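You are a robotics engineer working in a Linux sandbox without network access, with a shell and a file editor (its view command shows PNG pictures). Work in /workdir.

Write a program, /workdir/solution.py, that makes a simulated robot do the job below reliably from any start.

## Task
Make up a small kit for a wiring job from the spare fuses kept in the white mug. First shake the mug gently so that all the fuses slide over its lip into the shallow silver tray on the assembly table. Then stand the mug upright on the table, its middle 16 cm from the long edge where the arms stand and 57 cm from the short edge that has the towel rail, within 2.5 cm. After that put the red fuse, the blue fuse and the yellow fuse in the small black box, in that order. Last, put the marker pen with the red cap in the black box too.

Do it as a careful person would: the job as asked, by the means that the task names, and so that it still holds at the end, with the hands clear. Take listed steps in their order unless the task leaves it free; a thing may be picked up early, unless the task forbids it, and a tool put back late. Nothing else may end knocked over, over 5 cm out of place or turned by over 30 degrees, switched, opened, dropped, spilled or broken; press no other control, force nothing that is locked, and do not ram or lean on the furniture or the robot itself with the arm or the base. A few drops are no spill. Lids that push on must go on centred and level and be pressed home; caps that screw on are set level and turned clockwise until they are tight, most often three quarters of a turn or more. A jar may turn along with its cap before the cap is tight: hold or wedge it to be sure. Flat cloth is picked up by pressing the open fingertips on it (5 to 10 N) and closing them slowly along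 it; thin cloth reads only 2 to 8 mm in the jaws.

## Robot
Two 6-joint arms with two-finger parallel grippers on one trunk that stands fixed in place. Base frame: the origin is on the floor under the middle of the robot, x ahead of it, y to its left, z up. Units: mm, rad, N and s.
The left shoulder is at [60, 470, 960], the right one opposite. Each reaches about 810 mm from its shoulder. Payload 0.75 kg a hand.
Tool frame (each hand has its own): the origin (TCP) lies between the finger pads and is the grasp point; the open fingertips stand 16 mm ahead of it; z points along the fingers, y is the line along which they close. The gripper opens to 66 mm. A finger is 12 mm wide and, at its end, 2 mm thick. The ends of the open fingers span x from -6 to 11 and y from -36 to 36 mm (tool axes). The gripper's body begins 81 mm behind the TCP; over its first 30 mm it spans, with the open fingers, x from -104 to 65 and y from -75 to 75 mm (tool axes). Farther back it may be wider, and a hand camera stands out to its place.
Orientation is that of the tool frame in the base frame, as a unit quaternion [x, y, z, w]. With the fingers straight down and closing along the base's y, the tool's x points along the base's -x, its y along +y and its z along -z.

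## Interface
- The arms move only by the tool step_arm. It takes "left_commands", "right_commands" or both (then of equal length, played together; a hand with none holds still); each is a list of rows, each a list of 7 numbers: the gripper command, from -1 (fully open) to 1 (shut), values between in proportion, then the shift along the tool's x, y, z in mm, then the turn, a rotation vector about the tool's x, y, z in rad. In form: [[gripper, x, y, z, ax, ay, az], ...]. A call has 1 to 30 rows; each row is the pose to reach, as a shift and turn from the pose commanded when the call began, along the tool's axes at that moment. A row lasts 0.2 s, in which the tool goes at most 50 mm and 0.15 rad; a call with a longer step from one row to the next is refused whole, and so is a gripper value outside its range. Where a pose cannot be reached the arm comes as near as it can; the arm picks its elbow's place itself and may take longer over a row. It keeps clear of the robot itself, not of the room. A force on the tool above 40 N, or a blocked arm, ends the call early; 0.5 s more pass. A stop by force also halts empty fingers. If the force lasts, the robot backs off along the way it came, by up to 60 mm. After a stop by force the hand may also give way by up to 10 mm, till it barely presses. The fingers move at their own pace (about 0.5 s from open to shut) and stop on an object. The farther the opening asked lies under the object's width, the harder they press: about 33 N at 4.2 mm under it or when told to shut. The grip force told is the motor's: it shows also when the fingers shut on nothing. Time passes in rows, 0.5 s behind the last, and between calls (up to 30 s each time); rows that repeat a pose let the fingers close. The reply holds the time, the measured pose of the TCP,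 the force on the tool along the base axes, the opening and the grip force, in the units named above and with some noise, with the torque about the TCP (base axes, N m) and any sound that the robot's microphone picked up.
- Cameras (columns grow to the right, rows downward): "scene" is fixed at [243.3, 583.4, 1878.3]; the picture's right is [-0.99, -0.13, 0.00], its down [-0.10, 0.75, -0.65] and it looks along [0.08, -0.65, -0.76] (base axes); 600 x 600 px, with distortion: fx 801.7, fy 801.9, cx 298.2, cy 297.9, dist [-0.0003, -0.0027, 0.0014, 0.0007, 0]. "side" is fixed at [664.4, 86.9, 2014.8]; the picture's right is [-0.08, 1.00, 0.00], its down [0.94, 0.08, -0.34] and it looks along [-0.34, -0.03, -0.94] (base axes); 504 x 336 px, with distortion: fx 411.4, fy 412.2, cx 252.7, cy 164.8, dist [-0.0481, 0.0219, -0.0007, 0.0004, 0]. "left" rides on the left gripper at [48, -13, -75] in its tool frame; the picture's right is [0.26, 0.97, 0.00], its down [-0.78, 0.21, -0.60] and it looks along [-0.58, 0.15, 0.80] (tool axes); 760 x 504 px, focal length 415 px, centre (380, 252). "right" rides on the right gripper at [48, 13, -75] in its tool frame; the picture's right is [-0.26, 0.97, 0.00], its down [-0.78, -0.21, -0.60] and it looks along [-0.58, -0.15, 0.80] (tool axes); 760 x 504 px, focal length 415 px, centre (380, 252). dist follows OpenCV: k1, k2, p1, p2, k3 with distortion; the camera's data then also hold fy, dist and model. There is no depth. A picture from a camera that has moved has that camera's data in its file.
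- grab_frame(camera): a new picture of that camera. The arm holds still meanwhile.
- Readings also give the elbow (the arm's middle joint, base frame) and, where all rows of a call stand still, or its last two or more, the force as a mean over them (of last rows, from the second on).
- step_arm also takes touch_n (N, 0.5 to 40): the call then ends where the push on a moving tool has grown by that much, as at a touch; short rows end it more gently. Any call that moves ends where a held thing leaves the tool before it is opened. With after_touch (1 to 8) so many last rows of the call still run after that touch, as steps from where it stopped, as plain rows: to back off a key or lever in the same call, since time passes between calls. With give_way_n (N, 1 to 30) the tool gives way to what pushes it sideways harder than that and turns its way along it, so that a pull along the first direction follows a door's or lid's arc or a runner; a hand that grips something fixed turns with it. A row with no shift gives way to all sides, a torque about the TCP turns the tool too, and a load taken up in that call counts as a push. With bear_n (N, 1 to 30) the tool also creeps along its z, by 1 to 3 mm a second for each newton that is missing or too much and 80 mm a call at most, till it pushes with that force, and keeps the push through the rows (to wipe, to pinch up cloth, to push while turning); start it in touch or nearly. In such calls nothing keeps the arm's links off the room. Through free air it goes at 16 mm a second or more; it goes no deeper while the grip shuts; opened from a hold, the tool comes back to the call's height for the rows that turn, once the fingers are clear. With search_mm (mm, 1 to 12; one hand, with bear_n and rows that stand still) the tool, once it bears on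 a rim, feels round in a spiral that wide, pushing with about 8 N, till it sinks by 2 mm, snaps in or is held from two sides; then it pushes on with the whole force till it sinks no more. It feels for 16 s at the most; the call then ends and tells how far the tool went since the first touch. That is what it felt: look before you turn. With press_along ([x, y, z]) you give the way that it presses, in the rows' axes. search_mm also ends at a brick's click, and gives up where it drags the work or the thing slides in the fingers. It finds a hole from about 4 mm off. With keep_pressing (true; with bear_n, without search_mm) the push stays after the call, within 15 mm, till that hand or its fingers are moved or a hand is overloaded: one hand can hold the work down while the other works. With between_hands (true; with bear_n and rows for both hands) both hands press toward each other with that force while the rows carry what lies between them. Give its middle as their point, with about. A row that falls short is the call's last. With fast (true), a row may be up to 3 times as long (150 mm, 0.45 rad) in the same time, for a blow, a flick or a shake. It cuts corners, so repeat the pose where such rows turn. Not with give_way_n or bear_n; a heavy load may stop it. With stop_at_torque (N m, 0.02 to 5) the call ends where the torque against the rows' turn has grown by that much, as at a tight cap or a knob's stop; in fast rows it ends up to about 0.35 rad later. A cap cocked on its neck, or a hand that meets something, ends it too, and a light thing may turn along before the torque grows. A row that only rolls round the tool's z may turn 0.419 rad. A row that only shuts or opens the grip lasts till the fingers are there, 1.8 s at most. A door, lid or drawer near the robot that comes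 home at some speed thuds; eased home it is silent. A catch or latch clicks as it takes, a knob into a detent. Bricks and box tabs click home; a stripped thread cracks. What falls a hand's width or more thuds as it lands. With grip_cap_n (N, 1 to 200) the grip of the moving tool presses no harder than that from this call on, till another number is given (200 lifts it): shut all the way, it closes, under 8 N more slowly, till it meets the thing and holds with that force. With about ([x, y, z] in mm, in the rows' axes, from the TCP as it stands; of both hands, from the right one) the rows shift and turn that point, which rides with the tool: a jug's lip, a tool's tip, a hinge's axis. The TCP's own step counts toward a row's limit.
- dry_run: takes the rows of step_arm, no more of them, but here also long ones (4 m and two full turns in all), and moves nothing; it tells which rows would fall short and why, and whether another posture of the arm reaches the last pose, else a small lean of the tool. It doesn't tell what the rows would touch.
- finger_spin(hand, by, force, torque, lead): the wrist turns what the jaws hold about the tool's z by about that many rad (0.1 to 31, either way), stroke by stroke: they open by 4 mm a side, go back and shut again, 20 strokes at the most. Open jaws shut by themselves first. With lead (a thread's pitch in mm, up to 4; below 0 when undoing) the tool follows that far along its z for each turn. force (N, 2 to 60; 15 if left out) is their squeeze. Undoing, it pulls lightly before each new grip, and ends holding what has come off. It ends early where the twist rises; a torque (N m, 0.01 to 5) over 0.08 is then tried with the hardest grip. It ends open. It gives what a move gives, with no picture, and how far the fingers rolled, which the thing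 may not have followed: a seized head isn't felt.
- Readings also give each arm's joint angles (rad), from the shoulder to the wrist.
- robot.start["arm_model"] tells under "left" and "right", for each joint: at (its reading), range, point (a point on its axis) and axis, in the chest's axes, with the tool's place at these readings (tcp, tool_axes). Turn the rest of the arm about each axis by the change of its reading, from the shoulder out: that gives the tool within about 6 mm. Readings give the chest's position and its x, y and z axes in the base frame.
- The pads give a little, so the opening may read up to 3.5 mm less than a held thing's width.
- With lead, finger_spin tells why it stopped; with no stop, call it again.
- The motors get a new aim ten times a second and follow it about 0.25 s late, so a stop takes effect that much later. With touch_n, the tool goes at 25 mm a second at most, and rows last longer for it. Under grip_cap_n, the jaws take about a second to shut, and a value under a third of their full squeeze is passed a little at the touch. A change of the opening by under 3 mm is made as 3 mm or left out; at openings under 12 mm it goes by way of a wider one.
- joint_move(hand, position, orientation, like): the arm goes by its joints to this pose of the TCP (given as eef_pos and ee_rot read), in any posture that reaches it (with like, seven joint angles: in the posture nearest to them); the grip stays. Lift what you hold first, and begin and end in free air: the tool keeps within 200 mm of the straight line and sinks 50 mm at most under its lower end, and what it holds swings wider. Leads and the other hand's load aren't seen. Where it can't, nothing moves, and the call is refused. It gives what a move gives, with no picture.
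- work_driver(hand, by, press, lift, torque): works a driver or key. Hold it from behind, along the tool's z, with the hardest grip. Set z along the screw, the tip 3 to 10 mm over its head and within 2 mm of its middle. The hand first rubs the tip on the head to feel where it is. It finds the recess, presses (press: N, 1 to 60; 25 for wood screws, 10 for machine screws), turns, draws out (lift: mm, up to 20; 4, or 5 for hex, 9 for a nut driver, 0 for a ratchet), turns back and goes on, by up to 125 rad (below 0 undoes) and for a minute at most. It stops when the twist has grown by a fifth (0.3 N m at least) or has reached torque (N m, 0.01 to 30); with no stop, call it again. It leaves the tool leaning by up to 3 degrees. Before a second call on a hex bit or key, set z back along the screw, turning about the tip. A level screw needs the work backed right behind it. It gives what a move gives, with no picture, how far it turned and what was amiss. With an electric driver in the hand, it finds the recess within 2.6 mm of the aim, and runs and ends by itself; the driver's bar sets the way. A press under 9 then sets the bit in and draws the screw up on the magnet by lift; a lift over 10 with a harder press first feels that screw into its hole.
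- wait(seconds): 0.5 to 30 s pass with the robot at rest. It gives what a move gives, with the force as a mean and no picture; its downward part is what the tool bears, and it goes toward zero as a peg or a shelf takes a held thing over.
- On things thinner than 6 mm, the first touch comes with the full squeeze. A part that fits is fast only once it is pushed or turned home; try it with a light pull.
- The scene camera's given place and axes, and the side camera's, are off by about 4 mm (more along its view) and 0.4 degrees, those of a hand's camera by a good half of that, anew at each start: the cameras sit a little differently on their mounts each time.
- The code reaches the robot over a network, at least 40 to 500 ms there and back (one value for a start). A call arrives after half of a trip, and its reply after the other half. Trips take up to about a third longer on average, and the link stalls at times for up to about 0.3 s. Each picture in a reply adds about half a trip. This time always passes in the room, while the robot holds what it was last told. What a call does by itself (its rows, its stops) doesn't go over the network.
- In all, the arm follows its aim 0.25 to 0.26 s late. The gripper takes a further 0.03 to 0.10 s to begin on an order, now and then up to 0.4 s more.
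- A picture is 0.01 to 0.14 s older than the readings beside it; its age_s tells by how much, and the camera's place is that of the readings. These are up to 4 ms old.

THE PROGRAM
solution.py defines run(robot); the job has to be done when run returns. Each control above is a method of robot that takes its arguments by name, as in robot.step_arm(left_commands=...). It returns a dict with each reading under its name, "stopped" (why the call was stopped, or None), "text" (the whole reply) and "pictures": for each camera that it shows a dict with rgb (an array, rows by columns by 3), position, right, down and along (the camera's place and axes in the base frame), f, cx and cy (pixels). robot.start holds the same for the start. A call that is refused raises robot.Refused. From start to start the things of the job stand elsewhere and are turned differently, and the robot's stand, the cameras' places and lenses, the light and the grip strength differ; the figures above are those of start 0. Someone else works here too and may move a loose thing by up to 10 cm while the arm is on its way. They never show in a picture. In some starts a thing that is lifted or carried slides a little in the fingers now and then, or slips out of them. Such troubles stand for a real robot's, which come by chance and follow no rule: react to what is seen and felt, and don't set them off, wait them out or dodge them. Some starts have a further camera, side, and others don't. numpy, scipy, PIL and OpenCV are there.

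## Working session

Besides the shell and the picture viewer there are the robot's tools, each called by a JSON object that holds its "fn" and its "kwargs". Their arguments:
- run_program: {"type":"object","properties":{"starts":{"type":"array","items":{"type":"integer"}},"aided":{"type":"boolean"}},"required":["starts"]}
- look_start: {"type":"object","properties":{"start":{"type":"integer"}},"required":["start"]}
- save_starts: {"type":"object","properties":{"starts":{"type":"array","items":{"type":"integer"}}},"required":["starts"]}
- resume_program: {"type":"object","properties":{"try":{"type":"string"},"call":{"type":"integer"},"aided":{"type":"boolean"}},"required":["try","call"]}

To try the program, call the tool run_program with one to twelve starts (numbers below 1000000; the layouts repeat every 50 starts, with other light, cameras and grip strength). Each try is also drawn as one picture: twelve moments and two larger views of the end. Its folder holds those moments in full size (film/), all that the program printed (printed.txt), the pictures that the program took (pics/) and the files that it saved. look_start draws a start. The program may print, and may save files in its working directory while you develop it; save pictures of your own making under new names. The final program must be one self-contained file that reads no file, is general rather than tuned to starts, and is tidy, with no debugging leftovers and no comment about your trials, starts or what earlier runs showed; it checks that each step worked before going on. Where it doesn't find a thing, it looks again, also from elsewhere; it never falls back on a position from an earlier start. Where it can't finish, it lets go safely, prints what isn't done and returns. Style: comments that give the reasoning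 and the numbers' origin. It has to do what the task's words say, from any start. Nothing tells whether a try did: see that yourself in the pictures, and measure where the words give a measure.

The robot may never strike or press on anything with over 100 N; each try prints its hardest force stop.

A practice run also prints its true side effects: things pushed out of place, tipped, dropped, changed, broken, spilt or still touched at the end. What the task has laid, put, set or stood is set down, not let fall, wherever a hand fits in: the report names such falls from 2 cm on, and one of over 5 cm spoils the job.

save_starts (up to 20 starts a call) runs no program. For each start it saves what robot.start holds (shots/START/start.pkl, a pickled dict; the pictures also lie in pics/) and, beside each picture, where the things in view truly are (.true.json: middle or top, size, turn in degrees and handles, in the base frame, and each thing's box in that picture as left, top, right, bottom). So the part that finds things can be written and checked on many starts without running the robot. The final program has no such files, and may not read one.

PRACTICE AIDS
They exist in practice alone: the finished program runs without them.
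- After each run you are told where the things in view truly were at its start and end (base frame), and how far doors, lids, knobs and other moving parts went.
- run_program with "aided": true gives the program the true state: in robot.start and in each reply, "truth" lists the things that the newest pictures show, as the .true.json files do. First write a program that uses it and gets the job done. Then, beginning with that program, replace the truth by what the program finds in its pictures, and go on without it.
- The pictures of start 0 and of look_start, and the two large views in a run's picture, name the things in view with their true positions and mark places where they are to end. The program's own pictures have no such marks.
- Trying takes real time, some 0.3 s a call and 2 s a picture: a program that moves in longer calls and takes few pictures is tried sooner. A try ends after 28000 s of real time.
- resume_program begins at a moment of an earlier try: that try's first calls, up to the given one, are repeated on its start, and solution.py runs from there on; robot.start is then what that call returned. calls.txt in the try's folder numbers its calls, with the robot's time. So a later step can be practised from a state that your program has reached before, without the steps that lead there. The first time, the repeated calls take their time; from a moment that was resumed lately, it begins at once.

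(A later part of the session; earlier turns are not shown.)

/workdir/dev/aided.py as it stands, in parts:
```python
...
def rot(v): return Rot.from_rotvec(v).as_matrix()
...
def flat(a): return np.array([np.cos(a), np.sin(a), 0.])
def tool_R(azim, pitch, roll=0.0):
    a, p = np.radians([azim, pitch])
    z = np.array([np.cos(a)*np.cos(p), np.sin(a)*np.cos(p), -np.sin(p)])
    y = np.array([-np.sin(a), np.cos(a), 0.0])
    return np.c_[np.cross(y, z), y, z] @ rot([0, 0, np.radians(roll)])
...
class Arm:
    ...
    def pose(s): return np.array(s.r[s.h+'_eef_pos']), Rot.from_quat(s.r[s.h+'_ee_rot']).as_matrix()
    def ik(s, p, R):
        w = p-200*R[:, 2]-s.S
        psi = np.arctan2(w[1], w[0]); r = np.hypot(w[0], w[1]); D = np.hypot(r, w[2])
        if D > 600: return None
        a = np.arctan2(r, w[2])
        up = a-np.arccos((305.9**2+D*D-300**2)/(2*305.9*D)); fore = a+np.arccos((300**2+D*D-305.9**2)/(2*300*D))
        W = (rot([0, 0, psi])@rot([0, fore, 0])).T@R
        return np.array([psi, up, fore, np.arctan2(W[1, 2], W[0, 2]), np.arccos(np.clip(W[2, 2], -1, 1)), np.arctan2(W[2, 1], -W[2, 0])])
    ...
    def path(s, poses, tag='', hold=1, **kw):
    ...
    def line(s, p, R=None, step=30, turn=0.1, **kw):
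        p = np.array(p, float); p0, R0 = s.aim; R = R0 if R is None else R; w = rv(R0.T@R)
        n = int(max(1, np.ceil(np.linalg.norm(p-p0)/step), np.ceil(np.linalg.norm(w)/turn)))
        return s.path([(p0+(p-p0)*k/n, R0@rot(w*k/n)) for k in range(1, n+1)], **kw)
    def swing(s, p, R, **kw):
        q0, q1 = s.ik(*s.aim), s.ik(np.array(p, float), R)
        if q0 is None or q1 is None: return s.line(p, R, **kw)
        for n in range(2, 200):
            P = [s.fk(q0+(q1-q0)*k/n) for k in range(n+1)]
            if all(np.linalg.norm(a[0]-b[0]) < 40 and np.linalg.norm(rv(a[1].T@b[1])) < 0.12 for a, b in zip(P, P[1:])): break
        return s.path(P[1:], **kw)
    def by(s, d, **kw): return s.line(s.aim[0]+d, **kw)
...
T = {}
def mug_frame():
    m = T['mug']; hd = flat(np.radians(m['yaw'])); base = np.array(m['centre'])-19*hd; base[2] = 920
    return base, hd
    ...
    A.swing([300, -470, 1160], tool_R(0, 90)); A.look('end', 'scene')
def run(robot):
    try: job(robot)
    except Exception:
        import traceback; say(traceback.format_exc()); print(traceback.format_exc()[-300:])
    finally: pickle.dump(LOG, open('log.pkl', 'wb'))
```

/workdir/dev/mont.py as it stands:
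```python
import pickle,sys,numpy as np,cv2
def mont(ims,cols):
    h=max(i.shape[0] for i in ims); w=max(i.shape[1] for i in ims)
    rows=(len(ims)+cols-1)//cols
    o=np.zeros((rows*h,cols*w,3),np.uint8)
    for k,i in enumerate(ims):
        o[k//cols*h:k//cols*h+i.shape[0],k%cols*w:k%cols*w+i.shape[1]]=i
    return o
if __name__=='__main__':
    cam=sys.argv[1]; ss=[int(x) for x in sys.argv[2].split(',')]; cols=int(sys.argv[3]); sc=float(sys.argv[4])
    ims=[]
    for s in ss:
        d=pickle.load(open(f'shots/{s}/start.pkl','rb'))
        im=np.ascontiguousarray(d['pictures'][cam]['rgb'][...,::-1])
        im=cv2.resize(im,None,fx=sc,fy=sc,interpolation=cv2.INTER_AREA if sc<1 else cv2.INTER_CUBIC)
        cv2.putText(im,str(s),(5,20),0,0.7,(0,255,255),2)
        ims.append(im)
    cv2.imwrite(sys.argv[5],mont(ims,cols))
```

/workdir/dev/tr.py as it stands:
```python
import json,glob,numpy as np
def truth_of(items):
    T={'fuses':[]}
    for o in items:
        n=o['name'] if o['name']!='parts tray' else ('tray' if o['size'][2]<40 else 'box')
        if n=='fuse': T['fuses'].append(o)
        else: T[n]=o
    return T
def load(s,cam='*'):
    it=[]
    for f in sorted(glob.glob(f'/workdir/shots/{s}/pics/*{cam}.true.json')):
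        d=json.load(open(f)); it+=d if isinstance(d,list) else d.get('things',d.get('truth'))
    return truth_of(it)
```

```bash
cd /workdir && cat > dev/lag.py <<'E'
import re,sys,numpy as np
for f in sys.argv[1:]:
    print('==',f); prev=None;n=0
    for l in open(f+'/log.txt'):
        m=re.match(r'r (\w*) +t +([\d.]+) at \[(.*?)\] lag \[(.*?)\] F \[(.*?)\]',l)
        if not m: continue
        p,g,F=[np.array(m.group(i).split(),float) for i in(3,4,5)]
        r=p-[60,-470,0];r[2]=0;D=np.linalg.norm(r);r/=D;t=np.array([-r[1],r[0],0])
        B=np.array([r,t,[0,0,1]])
        aim=p-g
        if prev is not None and 3<n<34: print(f'{m.group(1):6s} r {D:4.0f} z {p[2]:5.0f} daim',np.round(B@(aim-prev[0]),0),'dmeas',np.round(B@(p-prev[1]),1),'lag',np.round(B@g,1),'F',np.round(B@F))
        prev=aim,p;n+=1
E
python3 dev/lag.py runs/011_start2 runs/011_start6 | sed 's/  */ /g'
```

```text
== runs/011_start2
fix r 635 z 987 daim [ 0. 1. -6.] dmeas [ 1. 0.3 -3.4] lag [ -0.2 -2.5 -13.7] F [21. 1. 7.]
 r 634 z 966 daim [ 0. 0. -15.] dmeas [ -0.5 1.2 -20.7] lag [ -0.7 -1.2 -19.4] F [25. 1. 5.]
pre r 635 z 958 daim [ 0. 0. -10.] dmeas [ 0.7 0.2 -8.3] lag [ -0. -1. -17.7] F [21. 1. 5.]
touch r 634 z 943 daim [ -1. -1. -32.] dmeas [ -0.8 -0.2 -14.3] lag [0. 0. 0.] F [ 1. 0. -0.]
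 r 634 z 943 daim [0. 0. 2.] dmeas [0. 0. 0.] lag [ 0. 0. -2.] F [-12. -1. -4.]
grip r 634 z 944 daim [0. 0. 0.] dmeas [0.4 0. 0.5] lag [ 0.4 0. -1.5] F [ 2. -0. 0.]
 r 633 z 994 daim [ 0. 0. 50.] dmeas [-1.6 0.2 50.4] lag [-1.3 0.2 -1.1] F [-23. -1. -8.]
 r 631 z 1053 daim [ 0. 0. 50.] dmeas [-1.3 0.1 59.1] lag [-2.5 0.3 8. ] F [-16. -1. -5.]
 r 387 z 1049 daim [-144. -346. 11.] dmeas [-141.5 -345.6 -4.1] lag [ 0.3 -1.2 -6.7] F [17. 0. 4.]
 r 385 z 1011 daim [ 0. 0. -45.] dmeas [ -1.8 0.3 -37.9] lag [-1.5 -0.9 0.4] F [ 9. -1. 5.]
 r 386 z 975 daim [ -0. 0. -43.] dmeas [ 0.7 0.2 -36.7] lag [-0.8 -0.8 6.7] F [ 3. -1. 6.]
pre r 387 z 964 daim [ 0. -0. -10.] dmeas [ 1.6 0.8 -10.4] lag [0.8 0. 6.3] F [ 3. -1. 6.]
touch r 386 z 951 daim [-0. 0. -7.] dmeas [ -1. 0.4 -13.2] lag [0. 0. 0.] F [-7. -1. -4.]
grip r 385 z 951 daim [0. 0. 0.] dmeas [-1.6 0.6 0.3] lag [-1.6 0.6 0.3] F [-9. 1. -5.]
 r 388 z 1032 daim [ 0. 0. 90.] dmeas [ 2.7 0.1 80.4] lag [ 1.1 0.7 -9.3] F [-0. 1. -9.]
 r 496 z 1092 daim [191. 238. 46.] dmeas [188.9 236.5 60.2] lag [-1.1 -1.3 4.6] F [-26. -2. -15.]
 r 567 z 1022 daim [ 72. -16. -67.] dmeas [ 70.7 -12.5 -70.1] lag [-2.1 2. 1.2] F [-13. 1. -2.]
 r 569 z 968 daim [ 0. 0. -35.] dmeas [ 2.7 -1.4 -53.7] lag [ 0.6 0.6 -17.5] F [35. -2. 7.]
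fix r 567 z 987 daim [-1. -1. 18.] dmeas [-2.1 -0.1 18.9] lag [ -0.9 1.1 -16.1] F [-11. 1. -8.]
fix r 568 z 991 daim [ 1. -0. -1.] dmeas [0.9 0. 3.7] lag [ -1.4 1.5 -11. ] F [-16. 2. -10.]
 r 570 z 973 daim [ -0. 0. -15.] dmeas [ 2.1 -0.5 -17.9] lag [ 0.7 0.9 -13.9] F [30. -1. 6.]
pre r 570 z 958 daim [ 0. -0. -10.] dmeas [ -0.5 -0.2 -14.9] lag [ 0.2 0.7 -18.8] F [35. -1. 6.]
touch r 569 z 942 daim [ -1. 0. -35.] dmeas [ -0.9 -0.5 -16.4] lag [0. 0. 0.] F [18. -1. 8.]
 r 569 z 942 daim [-0. -0. 2.] dmeas [-0.2 0.1 0. ] lag [-0.2 0.1 -2. ] F [15. -2. 4.]
grip r 567 z 942 daim [ 0. 0. -0.] dmeas [-1.4 0.1 0.2] lag [-1.5 0.2 -1.8] F [-17. 1. -0.]
 r 567 z 997 daim [ 0. 0. 50.] dmeas [-0.2 0.2 55.3] lag [-1.8 0.4 3.5] F [-32. 1. -10.]
 r 564 z 1042 daim [ 0. 0. 50.] dmeas [-3.1 -0.1 45.4] lag [-4.9 0.3 -1.1] F [-8. -0. -1.]
 r 355 z 1047 daim [-117. -320. 12.] dmeas [-111.8 -317. 4.6] lag [ 0.8 0.1 -8.9] F [15. 1. 3.]
 r 351 z 1006 daim [ -0. 0. -45.] dmeas [ -3.8 -1. -41.4] lag [-3. -0.9 -5.3] F [ 9. -0. 5.]
 r 354 z 968 daim [ 0. 0. -43.] dmeas [ 3. 0.1 -37.6] lag [ 0. -0.8 0.1] F [ 2. -1. 6.]
== runs/011_start6
fix r 570 z 988 daim [ 1. -2. -7.] dmeas [ 2.2 -0.4 -5.1] lag [0.3 2.9 9.6] F [11. 1. 8.]
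 r 571 z 960 daim [ 0. 0. -15.] dmeas [ 1.5 -2.7 -27.8] lag [ 1.8 0.2 -3.2] F [24. 1. 6.]
pre r 571 z 948 daim [ 0. 0. -10.] dmeas [ -0.6 0.1 -11.8] lag [ 1.2 0.3 -5. ] F [36. -0. 11.]
touch r 570 z 948 daim [ 1. 0. -5.] dmeas [-0.5 -0.2 0. ] lag [0. 0. 0.] F [-19. -1. -6.]
 r 568 z 954 daim [0. 0. 2.] dmeas [-1.7 -0.5 5.4] lag [-1.7 -0.5 3.4] F [-28. -2. -8.]
grip r 569 z 956 daim [-0. 0. 0.] dmeas [ 0.6 -0.2 2.6] lag [-1.1 -0.7 6. ] F [-32. -1. -8.]
 r 568 z 1005 daim [ 0. 0. 50.] dmeas [-0.6 0.4 48.9] lag [-1.6 -0.3 4.9] F [ 6. -0. 6.]
 r 490 z 1084 daim [-85. 33. 94.] dmeas [-78. 31. 78.5] lag [ 5.3 -1.9 -11. ] F [20. -0. 4.]
 r 573 z 1028 daim [ 90. -15. -74.] dmeas [ 83.1 -13.7 -56.3] lag [-1.5 -0.9 6.9] F [-32. -2. -11.]
 r 574 z 972 daim [ 0. -2. -49.] dmeas [ 1.9 -0.8 -56.1] lag [0. 0. 0.] F [-17. -1. -6.]
fix r 573 z 992 daim [-0. 2. 14.] dmeas [-1. 0.5 20.6] lag [-0.5 -1.2 6.4] F [-35. -1. -11.]
fix r 574 z 987 daim [ 0. 1. -6.] dmeas [ 0.8 1.2 -5.4] lag [-0.1 -1.4 7.4] F [13. -0. 9.]
 r 575 z 962 daim [ 0. 0. -15.] dmeas [ 0.6 0.8 -24.3] lag [ 0.5 -0.6 -1.9] F [26. 1. 8.]
pre r 575 z 949 daim [ 0. -0. -10.] dmeas [ -0. -0.1 -13.6] lag [ 0.5 -0.7 -5.5] F [35. 1. 10.]
touch r 574 z 949 daim [-0. -1. -5.] dmeas [-0.9 -0.1 0.3] lag [0. 0. 0.] F [-24. -0. -8.]
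 r 573 z 950 daim [-0. 0. 2.] dmeas [-0.6 -0. 0.7] lag [-0.6 -0. -1.3] F [-26. -1. -9.]
grip r 574 z 950 daim [ 0. -0. 0.] dmeas [0.8 0.2 0.1] lag [ 0.1 0.1 -1.2] F [-8. -1. -4.]
 r 574 z 1007 daim [ 0. 0. 50.] dmeas [ 0.3 0.6 56.9] lag [0.4 0.8 5.7] F [-32. -1. -10.]
 r 489 z 1086 daim [-89. 17. 94.] dmeas [-85.3 18.7 79. ] lag [ 4.6 2.1 -9.1] F [34. 1. 13.]
 r 547 z 1027 daim [ 67. -44. -74.] dmeas [ 60.6 -44.8 -59. ] lag [-2. 2. 5.9] F [-0. 0. 3.]
 r 551 z 971 daim [ 1. 1. -50.] dmeas [ 3.4 -0.9 -55.5] lag [0. 0. 0.] F [-3. 0. -1.]
fix r 547 z 977 daim [-1. -1. 15.] dmeas [-4.1 0.1 5.5] lag [-2.7 1.3 -9.1] F [-18. -0. -10.]
fix r 549 z 1001 daim [ 3. -1. 9.] dmeas [ 2.6 -0.8 24.5] lag [-2.7 1.8 6.2] F [-32. 0. -10.]
 r 551 z 966 daim [ -1. 1. -29.] dmeas [ 1.3 -0.8 -35.2] lag [0. 0. 0.] F [-28. -1. -10.]
pre r 552 z 952 daim [ 0. 0. -10.] dmeas [ 1. 0.3 -14. ] lag [ 1. 0.3 -4. ] F [28. -0. 6.]
touch r 551 z 941 daim [ 1. 0. -15.] dmeas [ -0.4 -0.2 -11.2] lag [0. 0. 0.] F [-3. 0. 0.]
 r 552 z 947 daim [0. 0. 2.] dmeas [ 0.5 -0.1 6.3] lag [ 0.5 -0.1 4.3] F [-34. -2. -9.]
grip r 552 z 948 daim [ 0. 0. -0.] dmeas [0.2 0.2 0.3] lag [0.7 0.1 4.6] F [-2. 0. 2.]
 r 550 z 979 daim [-0. -0. 50.] dmeas [-1.9 0.4 31.8] lag [ -1.2 0.5 -13.6] F [13. 1. 4.]
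 r 486 z 1072 daim [-65. 50. 102.] dmeas [-61.9 47.6 92.9] lag [ 1.8 -1.9 -22.7] F [16. -1. 1.]
```

```bash
cd /workdir && python3 - <<'E'
src=open('dev/aided.py').read()
head=src[:src.index("T = {}\ndef mug_frame")].replace("if D > 600","if D > 605.8")
open('solution.py','w').write(head+'''
def run(robot):
    A = Arm(robot, 'right'); rng=np.random.default_rng(1); D=[]
    def rec(tag): D.append((tag,A.r['clock'],A.ik(*A.aim),A.ik(*A.pose()),np.array(A.r['right_contact_force']),A.pose()[0]-A.aim[0],A.r['stopped'],A.r['right_joint angles']))
    for r,pitch in ((330,90),(450,88),(520,75),(600,60)):
        az=-25; c=np.array([60,-470,0.])+r*flat(np.radians(az))+[0,0,1090]
        R=tool_R(az+10,pitch)
        A.swing(c,R); rec('swing')
        for dz in (-30,-15,-10,-5,-3,3,5,10,30):
            A.by([0,0,dz],step=6); rec('z%d'%dz)
        A.path([A.aim],hold=10); rec('wait')
        for k in range(7):
            d=rng.normal(size=3)*rng.choice([2,5,12]); w=rng.normal(size=3)*rng.choice([0.01,0.04])
            A.line(c+d-[0,0,15],R@rot(w),step=6); rec('rand')
    pickle.dump(D,open('joints.pkl','wb'))
''')
E
```

```text
(no output)
```

{"fn": "run_program", "kwargs": {"starts": [2,6]}}

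```text
start 2: the program ran to its end; ended at 124 s after 72 calls; force stops 0; side effects: none; picture: runs/012_start2/film.png
truly, at the start (base frame, mm): mug middle [412.0, 130.0, 967.0], turned -180.0 degrees; parts tray middle [383.0, 21.0, 935.0], turned 179.0 degrees; assembly table top [682.0, -223.0, 920.0], turned -90.0 degrees; fuse middle [432.0, 118.0, 931.0], turned -90.0 degrees; parts tray middle [387.0, -331.0, 947.0], turned 92.0 degrees; fuse middle [432.0, 145.0, 943.0], turned -98.0 degrees; marker pen middle [327.0, -144.0, 929.0], turned -83.0 degrees; radiator cap middle [570.0, 435.0, 935.0], turned -10.0 degrees; sponge middle [585.0, -400.0, 936.0]; cap tester pump handle middle [656.0, 520.0, 1063.0], turned to -0.0 degrees (shut 0.0, open 35.0); cap tester bleed button middle [634.0, 564.0, 941.0], slid to -0.0 (shut 0.0, open 6.0); fuel injector middle [575.0, -170.0, 995.0], turned -90.0 degrees
truly, at the end (base frame, mm): mug middle [412.0, 130.0, 967.0], turned -180.0 degrees; parts tray middle [383.0, 21.0, 935.0], turned 179.0 degrees; assembly table top [682.0, -223.0, 920.0], turned -90.0 degrees; fuse middle [432.0, 118.0, 931.0], turned -90.0 degrees; parts tray middle [387.0, -331.0, 947.0], turned 92.0 degrees; fuse middle [432.0, 145.0, 943.0], turned -98.0 degrees; marker pen middle [327.0, -144.0, 929.0], turned -83.0 degrees; seal bag middle [731.0, -806.0, 923.0], turned -90.0 degrees; empty plastic bag middle [706.0, -888.0, 925.0], its own corners [[661.0, -842.0, 938.0], [637.0, -870.0, 923.0], [746.0, -944.0, 920.0], [775.0, -906.0, 922.0]], 71% lying open; dead blow mallet middle [784.0, -467.0, 951.0], turned -89.0 degrees; radiator cap middle [570.0, 435.0, 935.0], turned -10.0 degrees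; sponge middle [585.0, -400.0, 936.0]; flange gasket middle [752.0, -1025.0, 921.0], turned -100.0 degrees; cap tester pump handle middle [656.0, 520.0, 1063.0], turned to -0.0 degrees (shut 0.0, open 35.0); oil pickup tube middle [845.0, -973.0, 938.0], turned -90.0 degrees; lid middle [985.0, -607.0, 1118.0], turned -115.0 degrees
truly, parts that move: cap tester pump handle turns from 0 (shut) to 35 (open) degrees: -0 at the start, -0 to -0 on the way, -0 at the end; cap tester bleed button slides from 0 (shut) to 6 (open) mm: -0 at the start, -0 to -0 on the way, -0 at the end

start 6: the program ran to its end; ended at 99 s after 72 calls; force stops 0; side effects: none; picture: runs/012_start6/film.png
truly, at the start (base frame, mm): mug middle [412.0, 130.0, 967.0], turned -180.0 degrees; parts tray middle [440.0, -55.0, 935.0], turned -84.0 degrees; assembly table top [682.0, -223.0, 920.0], turned -90.0 degrees; fuse middle [432.0, 118.0, 931.0], turned -90.0 degrees; parts tray middle [415.0, -250.0, 947.0], turned -18.0 degrees; fuse middle [432.0, 143.0, 936.0], turned -90.0 degrees; fuse middle [432.0, 145.0, 943.0], turned -98.0 degrees; marker pen middle [296.0, -27.0, 929.0], turned 94.0 degrees; sponge middle [585.0, -400.0, 936.0]; spanner middle [575.0, 20.0, 923.0], turned -86.0 degrees; fuel injector middle [575.0, -170.0, 995.0], turned -90.0 degrees
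truly, at the end (base frame, mm): mug middle [412.0, 130.0, 967.0], turned -180.0 degrees; parts tray middle [440.0, -55.0, 935.0], turned -84.0 degrees; assembly table top [682.0, -223.0, 920.0], turned -90.0 degrees; fuse middle [432.0, 118.0, 931.0], turned -90.0 degrees; parts tray middle [415.0, -250.0, 947.0], turned -18.0 degrees; fuse middle [432.0, 143.0, 936.0], turned -90.0 degrees; fuse middle [432.0, 145.0, 943.0], turned -98.0 degrees; marker pen middle [296.0, -27.0, 929.0], turned 94.0 degrees; seal bag middle [731.0, -806.0, 923.0], turned -90.0 degrees; empty plastic bag middle [706.0, -888.0, 925.0], its own corners [[661.0, -842.0, 938.0], [637.0, -870.0, 923.0], [746.0, -944.0, 920.0], [775.0, -906.0, 922.0]], 71% lying open; dead blow mallet middle [784.0, -467.0, 951.0], turned -89.0 degrees; sponge middle [585.0, -400.0, 936.0]; flange gasket middle [752.0, -1025.0, 921.0], turned -100.0 degrees; oil pickup tube middle [845.0, -973.0, 938.0], turned -90.0 degrees; water bottle middle [985.0, -607.0, 1021.0], turned -115.0 degrees; spanner middle [575.0, 20.0, 923.0], turned -86.0 degrees
```

```bash
cd /workdir && python3 - <<'E'
import pickle,numpy as np
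import matplotlib
E
python3 - <<'E'
import pickle,numpy as np,glob
np.set_printoptions(precision=1,suppress=True,linewidth=200)
for f in sorted(glob.glob('/workdir/runs/012*/joints.pkl'))[1:]:
    D=pickle.load(open(f,'rb')); print(f); prev=None
    for tag,t,qa,qm,F,lag,st,ja in D[:36]:
        j=lambda q:np.array([q[0],q[1],q[2]-q[1],q[3],q[4],q[5]])*1000
        if prev is not None: print(f'{tag:5s}',' '.join(f'{a:5.0f}/{e:5.1f}' for a,e in zip(j(qa)-j(prev),j(qm)-j(qa))),'|',lag[2].round(1),st or '')
        prev=qa
E
```

```text
/workdir/runs/012_start6/joints.pkl
z-30      0/  0.0    -4/ -2.2   104/ -6.9    -0/  1.2  -100/  5.3     0/  1.0 | 2.8 
z-15      0/ -0.3     2/ -3.1    48/-10.3     0/  1.8   -50/  7.6    -0/  0.7 | 4.1 
z-10      0/  0.8     3/ -4.5    31/-13.1     0/ -0.1   -33/ 11.3     0/  1.8 | 5.4 
z-5       0/  1.1     2/ -5.7    15/-12.1     0/ -0.1   -17/ 11.5    -0/  2.1 | 5.5 
z-3       0/  1.2     1/ -6.0     9/ -8.5     0/ -0.1   -10/  8.1     0/  2.3 | 4.5 
z3        0/  1.1    -1/ -6.0    -9/  1.9    -0/  1.8    10/ -1.7    -0/  1.9 | 1.4 
z5        0/ -1.0    -2/ -4.2   -15/ 10.0    -0/  5.1    17/ -2.1     0/ -0.4 | -1.6 
z10       0/ -2.7    -3/ -1.7   -31/  9.9    -0/  6.4    33/ -2.0    -0/ -2.1 | -2.4 
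z30       0/ -2.6    -1/ -0.5   -98/  7.3    -0/  4.5   100/ -1.1     0/ -1.4 | -2.0 
wait      0/ -3.1     0/ -0.5     0/  4.9     0/  5.1     0/ -0.7     0/ -1.9 | -1.3 
rand     56/ -7.1     8/ -4.6   -22/  6.4   -38/  9.3    27/ -0.0    32/ -8.4 | -0.5 
rand    -25/  3.0   -14/ 10.3    17/-10.7    21/  3.0   -48/ 10.0    -8/  0.4 | -0.2 
rand    -31/ -0.3    -6/ 15.8    17/ -9.9    25/  5.2    20/ -0.5   -23/  0.8 | -2.2 
rand     -8/ -2.3   -13/ 23.5   -24/  7.2    68/  4.7    45/ -0.6   -19/ -3.4 | -9.6 
rand     11/ -1.7    84/ -8.3   -88/ 11.3   -74/  5.4    80/ -6.6    48/ -3.6 | -0.6 
rand     -7/  1.4   -54/ 30.9   122/-14.7    -1/  2.2  -163/ 11.9   -40/  3.1 | -6.0 
rand    -30/ -2.2    -4/ 28.1   -19/  5.3     1/  5.0    15/ -4.3     1/ -4.9 | -11.0 
swing    31/ -5.3   413/  1.3  -594/  3.0     4/  2.5   167/  3.4     8/ -1.8 | -1.5 
z-30      0/ -3.5   -19/ 24.9   130/-13.1    -0/  4.5  -111/  9.2    -1/ -0.1 | -7.3 
z-15      0/ -4.1    -4/ 29.7    57/ -8.0    -0/  6.4   -52/  6.2    -0/ -0.9 | -11.0 
z-10      0/ -4.4    -1/ 33.3    35/-10.1     0/  5.8   -34/  6.6    -0/ -1.5 | -12.0 
z-5       0/ -4.0    -0/ 32.1    17/-11.6     0/  6.4   -17/  7.3    -0/ -1.1 | -11.0 
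z-3       0/ -3.2     0/ 33.0    10/-10.9     0/  5.8   -10/  7.7    -0/ -0.4 | -11.6 
z3        0/ -3.6    -0/ 31.3   -10/  1.6    -0/  5.2    10/ -1.2     0/ -0.8 | -14.6 
z5        0/ -3.1     0/ 30.6   -17/  5.7    -0/  5.9    17/ -0.2     0/ -0.3 | -15.5 
z10       0/ -3.5     1/ 27.1   -35/  6.0    -0/  7.1    34/ -0.7     0/ -0.5 | -14.0 
z30       0/ -2.3    12/ 12.4  -119/  3.0     0/  5.1   106/  3.6     1/ -0.6 | -6.5 
wait      0/ -2.6     0/ 13.1     0/ -0.3     0/  5.7     0/  4.4     0/ -0.8 | -5.8 
rand      2/ -4.2    43/ -8.1   -52/ 11.1    13/  3.9    47/ -5.7   -39/  2.1 | 0.4 
rand      3/ -3.9   -28/ 21.1    50/-14.9   -14/  5.1   -58/ 14.1    34/ -6.4 | -5.2 
rand     -4/  0.2  -123/ 34.9   179/-10.5   -18/ 11.3  -129/ 10.5    15/ -2.9 | -12.2 
rand      9/ -2.1   158/ -2.8  -241/  7.2     2/  4.8   186/  1.0   -16/  3.2 | -0.8 
rand    -14/  3.3   -75/ 40.5   104/-16.7    18/ -0.6   -78/ 12.3   -10/  6.0 | -13.2 
rand     11/ -4.0    31/  7.2   -45/ 11.6    -7/  5.2    34/ -7.4    31/ -3.2 | -6.7 
rand    -17/  0.7     0/  8.0    -0/  3.6    28/  0.2    -1/  2.0   -22/  1.7 | -4.7 Traceback (most recent call last):
  File "<stdin>", line 2, in <module>
ModuleNotFoundError: No module named 'matplotlib'
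```

```bash
cd /workdir && grep -n MOVED runs/009_start3/log.txt; grep -h -o "stopped in row.*" runs/011_start4/log.txt | sort | uniq | cut -c1-400 | sed -n '1p;4p;8p'; for r in 005 006 007 008; do echo $r; python3 - <<E
import pickle,sys,numpy as np
sys.path.insert(0,'dev')
from tr import truth_of
L=pickle.load(open('runs/${r}_start3/log.pkl','rb')); last=None
for tag,r in L:
    T=truth_of(r.get('truth',[]))
    if 'tray' in T:
        c=T['tray']['centre']
        if last is None or np.abs(np.subtract(c,last)).max()>3: print(' ',tag,c,T['tray']['yaw'],r.get('clock'),r.get('left_eef_pos'),r.get('right_eef_pos'))
        last=c
E
done; tail -n 30 runs/005_start3/calls.txt | cut -c1-150 | head -5
```

```text
41:   MOVED tray [440.0, -90.0, 935.0] [455.0, -96.0, 935.0] -128.0 -133.0
stopped in row 13 (right hand): the force on the tool changed by as much as was asked; the commanded pose now lies on the row's line, as far along as the tool got ['stops so far: 2, the hardest at 40 N']
stopped in row 3 (left hand): the force on the tool passed its limit at 40 N (the readings are from after the stop); the commanded pose is now the measured one ['stops so far: 2, the hardest at 40 N']
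stopped in row 7 (right hand): the force on the tool changed by as much as was asked; the commanded pose now lies on the row's line, as far along as the tool got ['stops so far: 2, the hardest at 40 N']
005
  start [441.0, -88.0, 935.0] -128.0 0.0 [301.7, 187.3, 1197.5] [300.2, -470.2, 1158.4]
  go [364.0, -118.0, 935.0] -129.0 23.8 [326.9, 259.9, 997.3] [440.8, -85.5, 970.4]
  frame [356.0, -120.0, 935.0] -129.0 None None None
006
  start [441.0, -88.0, 935.0] -128.0 0.0 [301.7, 187.3, 1197.5] [300.2, -470.2, 1158.4]
007
  start [441.0, -88.0, 935.0] -128.0 0.0 [301.7, 187.3, 1197.5] [300.2, -470.2, 1158.4]
008
  start [441.0, -88.0, 935.0] -128.0 0.0 [301.7, 187.3, 1197.5] [300.2, -470.2, 1158.4]
5 6.2 s grab_frame
6 8.4 s step_arm
7 8.7 s grab_frame
8 9.2 s grab_frame
9 10.5 s step_arm
```

```bash
cd /workdir && cat > dev/data.py <<'E'
import pickle,cv2,glob,sys,numpy as np
sys.path.insert(0,'/workdir/dev')
from tr import truth_of
from scipy.spatial.transform import Rotation as Rot
def entries(run):
    T={}
    for i,e in enumerate(pickle.load(open(f'/workdir/runs/{run}/log.pkl','rb'))):
        t=truth_of(e['truth']); T={**T,**t}; e['T']=T; e['i']=i; e['run']=run
        yield e
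def pic(e):
    p=dict(e['pic']); p['rgb']=cv2.imdecode(p.pop('png'),1); return p
def hand(e):
    if e['cam'] not in('left','right'): return None
    r=e['read'];h=e['cam']
    return np.array(r[h+'_eef_pos']),Rot.from_quat(r[h+'_ee_rot']).as_matrix(),r[h+'_width']
E
python3 - <<'E'
import sys; sys.path.insert(0,'dev')
from data import *
from mont import mont
ims=[]
for run,tags in (('011_start2',['tray_far','box_after','pen_far','mug_far']),('011_start4',['tray_far','fuse_hover']),):
    E=list(entries(run))
    for t in tags:
        e=[e for e in E if e['tag']==t][0]; ims.append(pic(e)['rgb'][...,::-1])
print({k:v for k,v in e['pic'].items() if k!='png'})
print({k:v for k,v in E[0]['pic'].items() if k!='png'})
cv2.imwrite('v/a.png',mont(ims,2))
E
```

```text
{'position': array([ 429. ,    6.5, 1005.6]), 'right': array([-0.0536,  0.9855,  0.1609]), 'down': array([ 0.1983, -0.1474,  0.969 ]), 'along': array([ 0.9787,  0.0838, -0.1876]), 'f': 414.9, 'cx': 380.0, 'cy': 252.0, 'age_s': 0.045}
{'position': array([ 868.4, -249.9, 1812.7]), 'right': array([0.3254, 0.9456, 0.    ]), 'down': array([ 0.7477, -0.2573, -0.6121]), 'along': array([-0.5788,  0.1992, -0.7907]), 'f': 466.9, 'cx': 298.2, 'cy': 297.9, 'fy': 467.0, 'dist': array([-0.0003, -0.0027,  0.0014,  0.0007,  0.    ]), 'model': 'radial', 'age_s': 0.039}
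```

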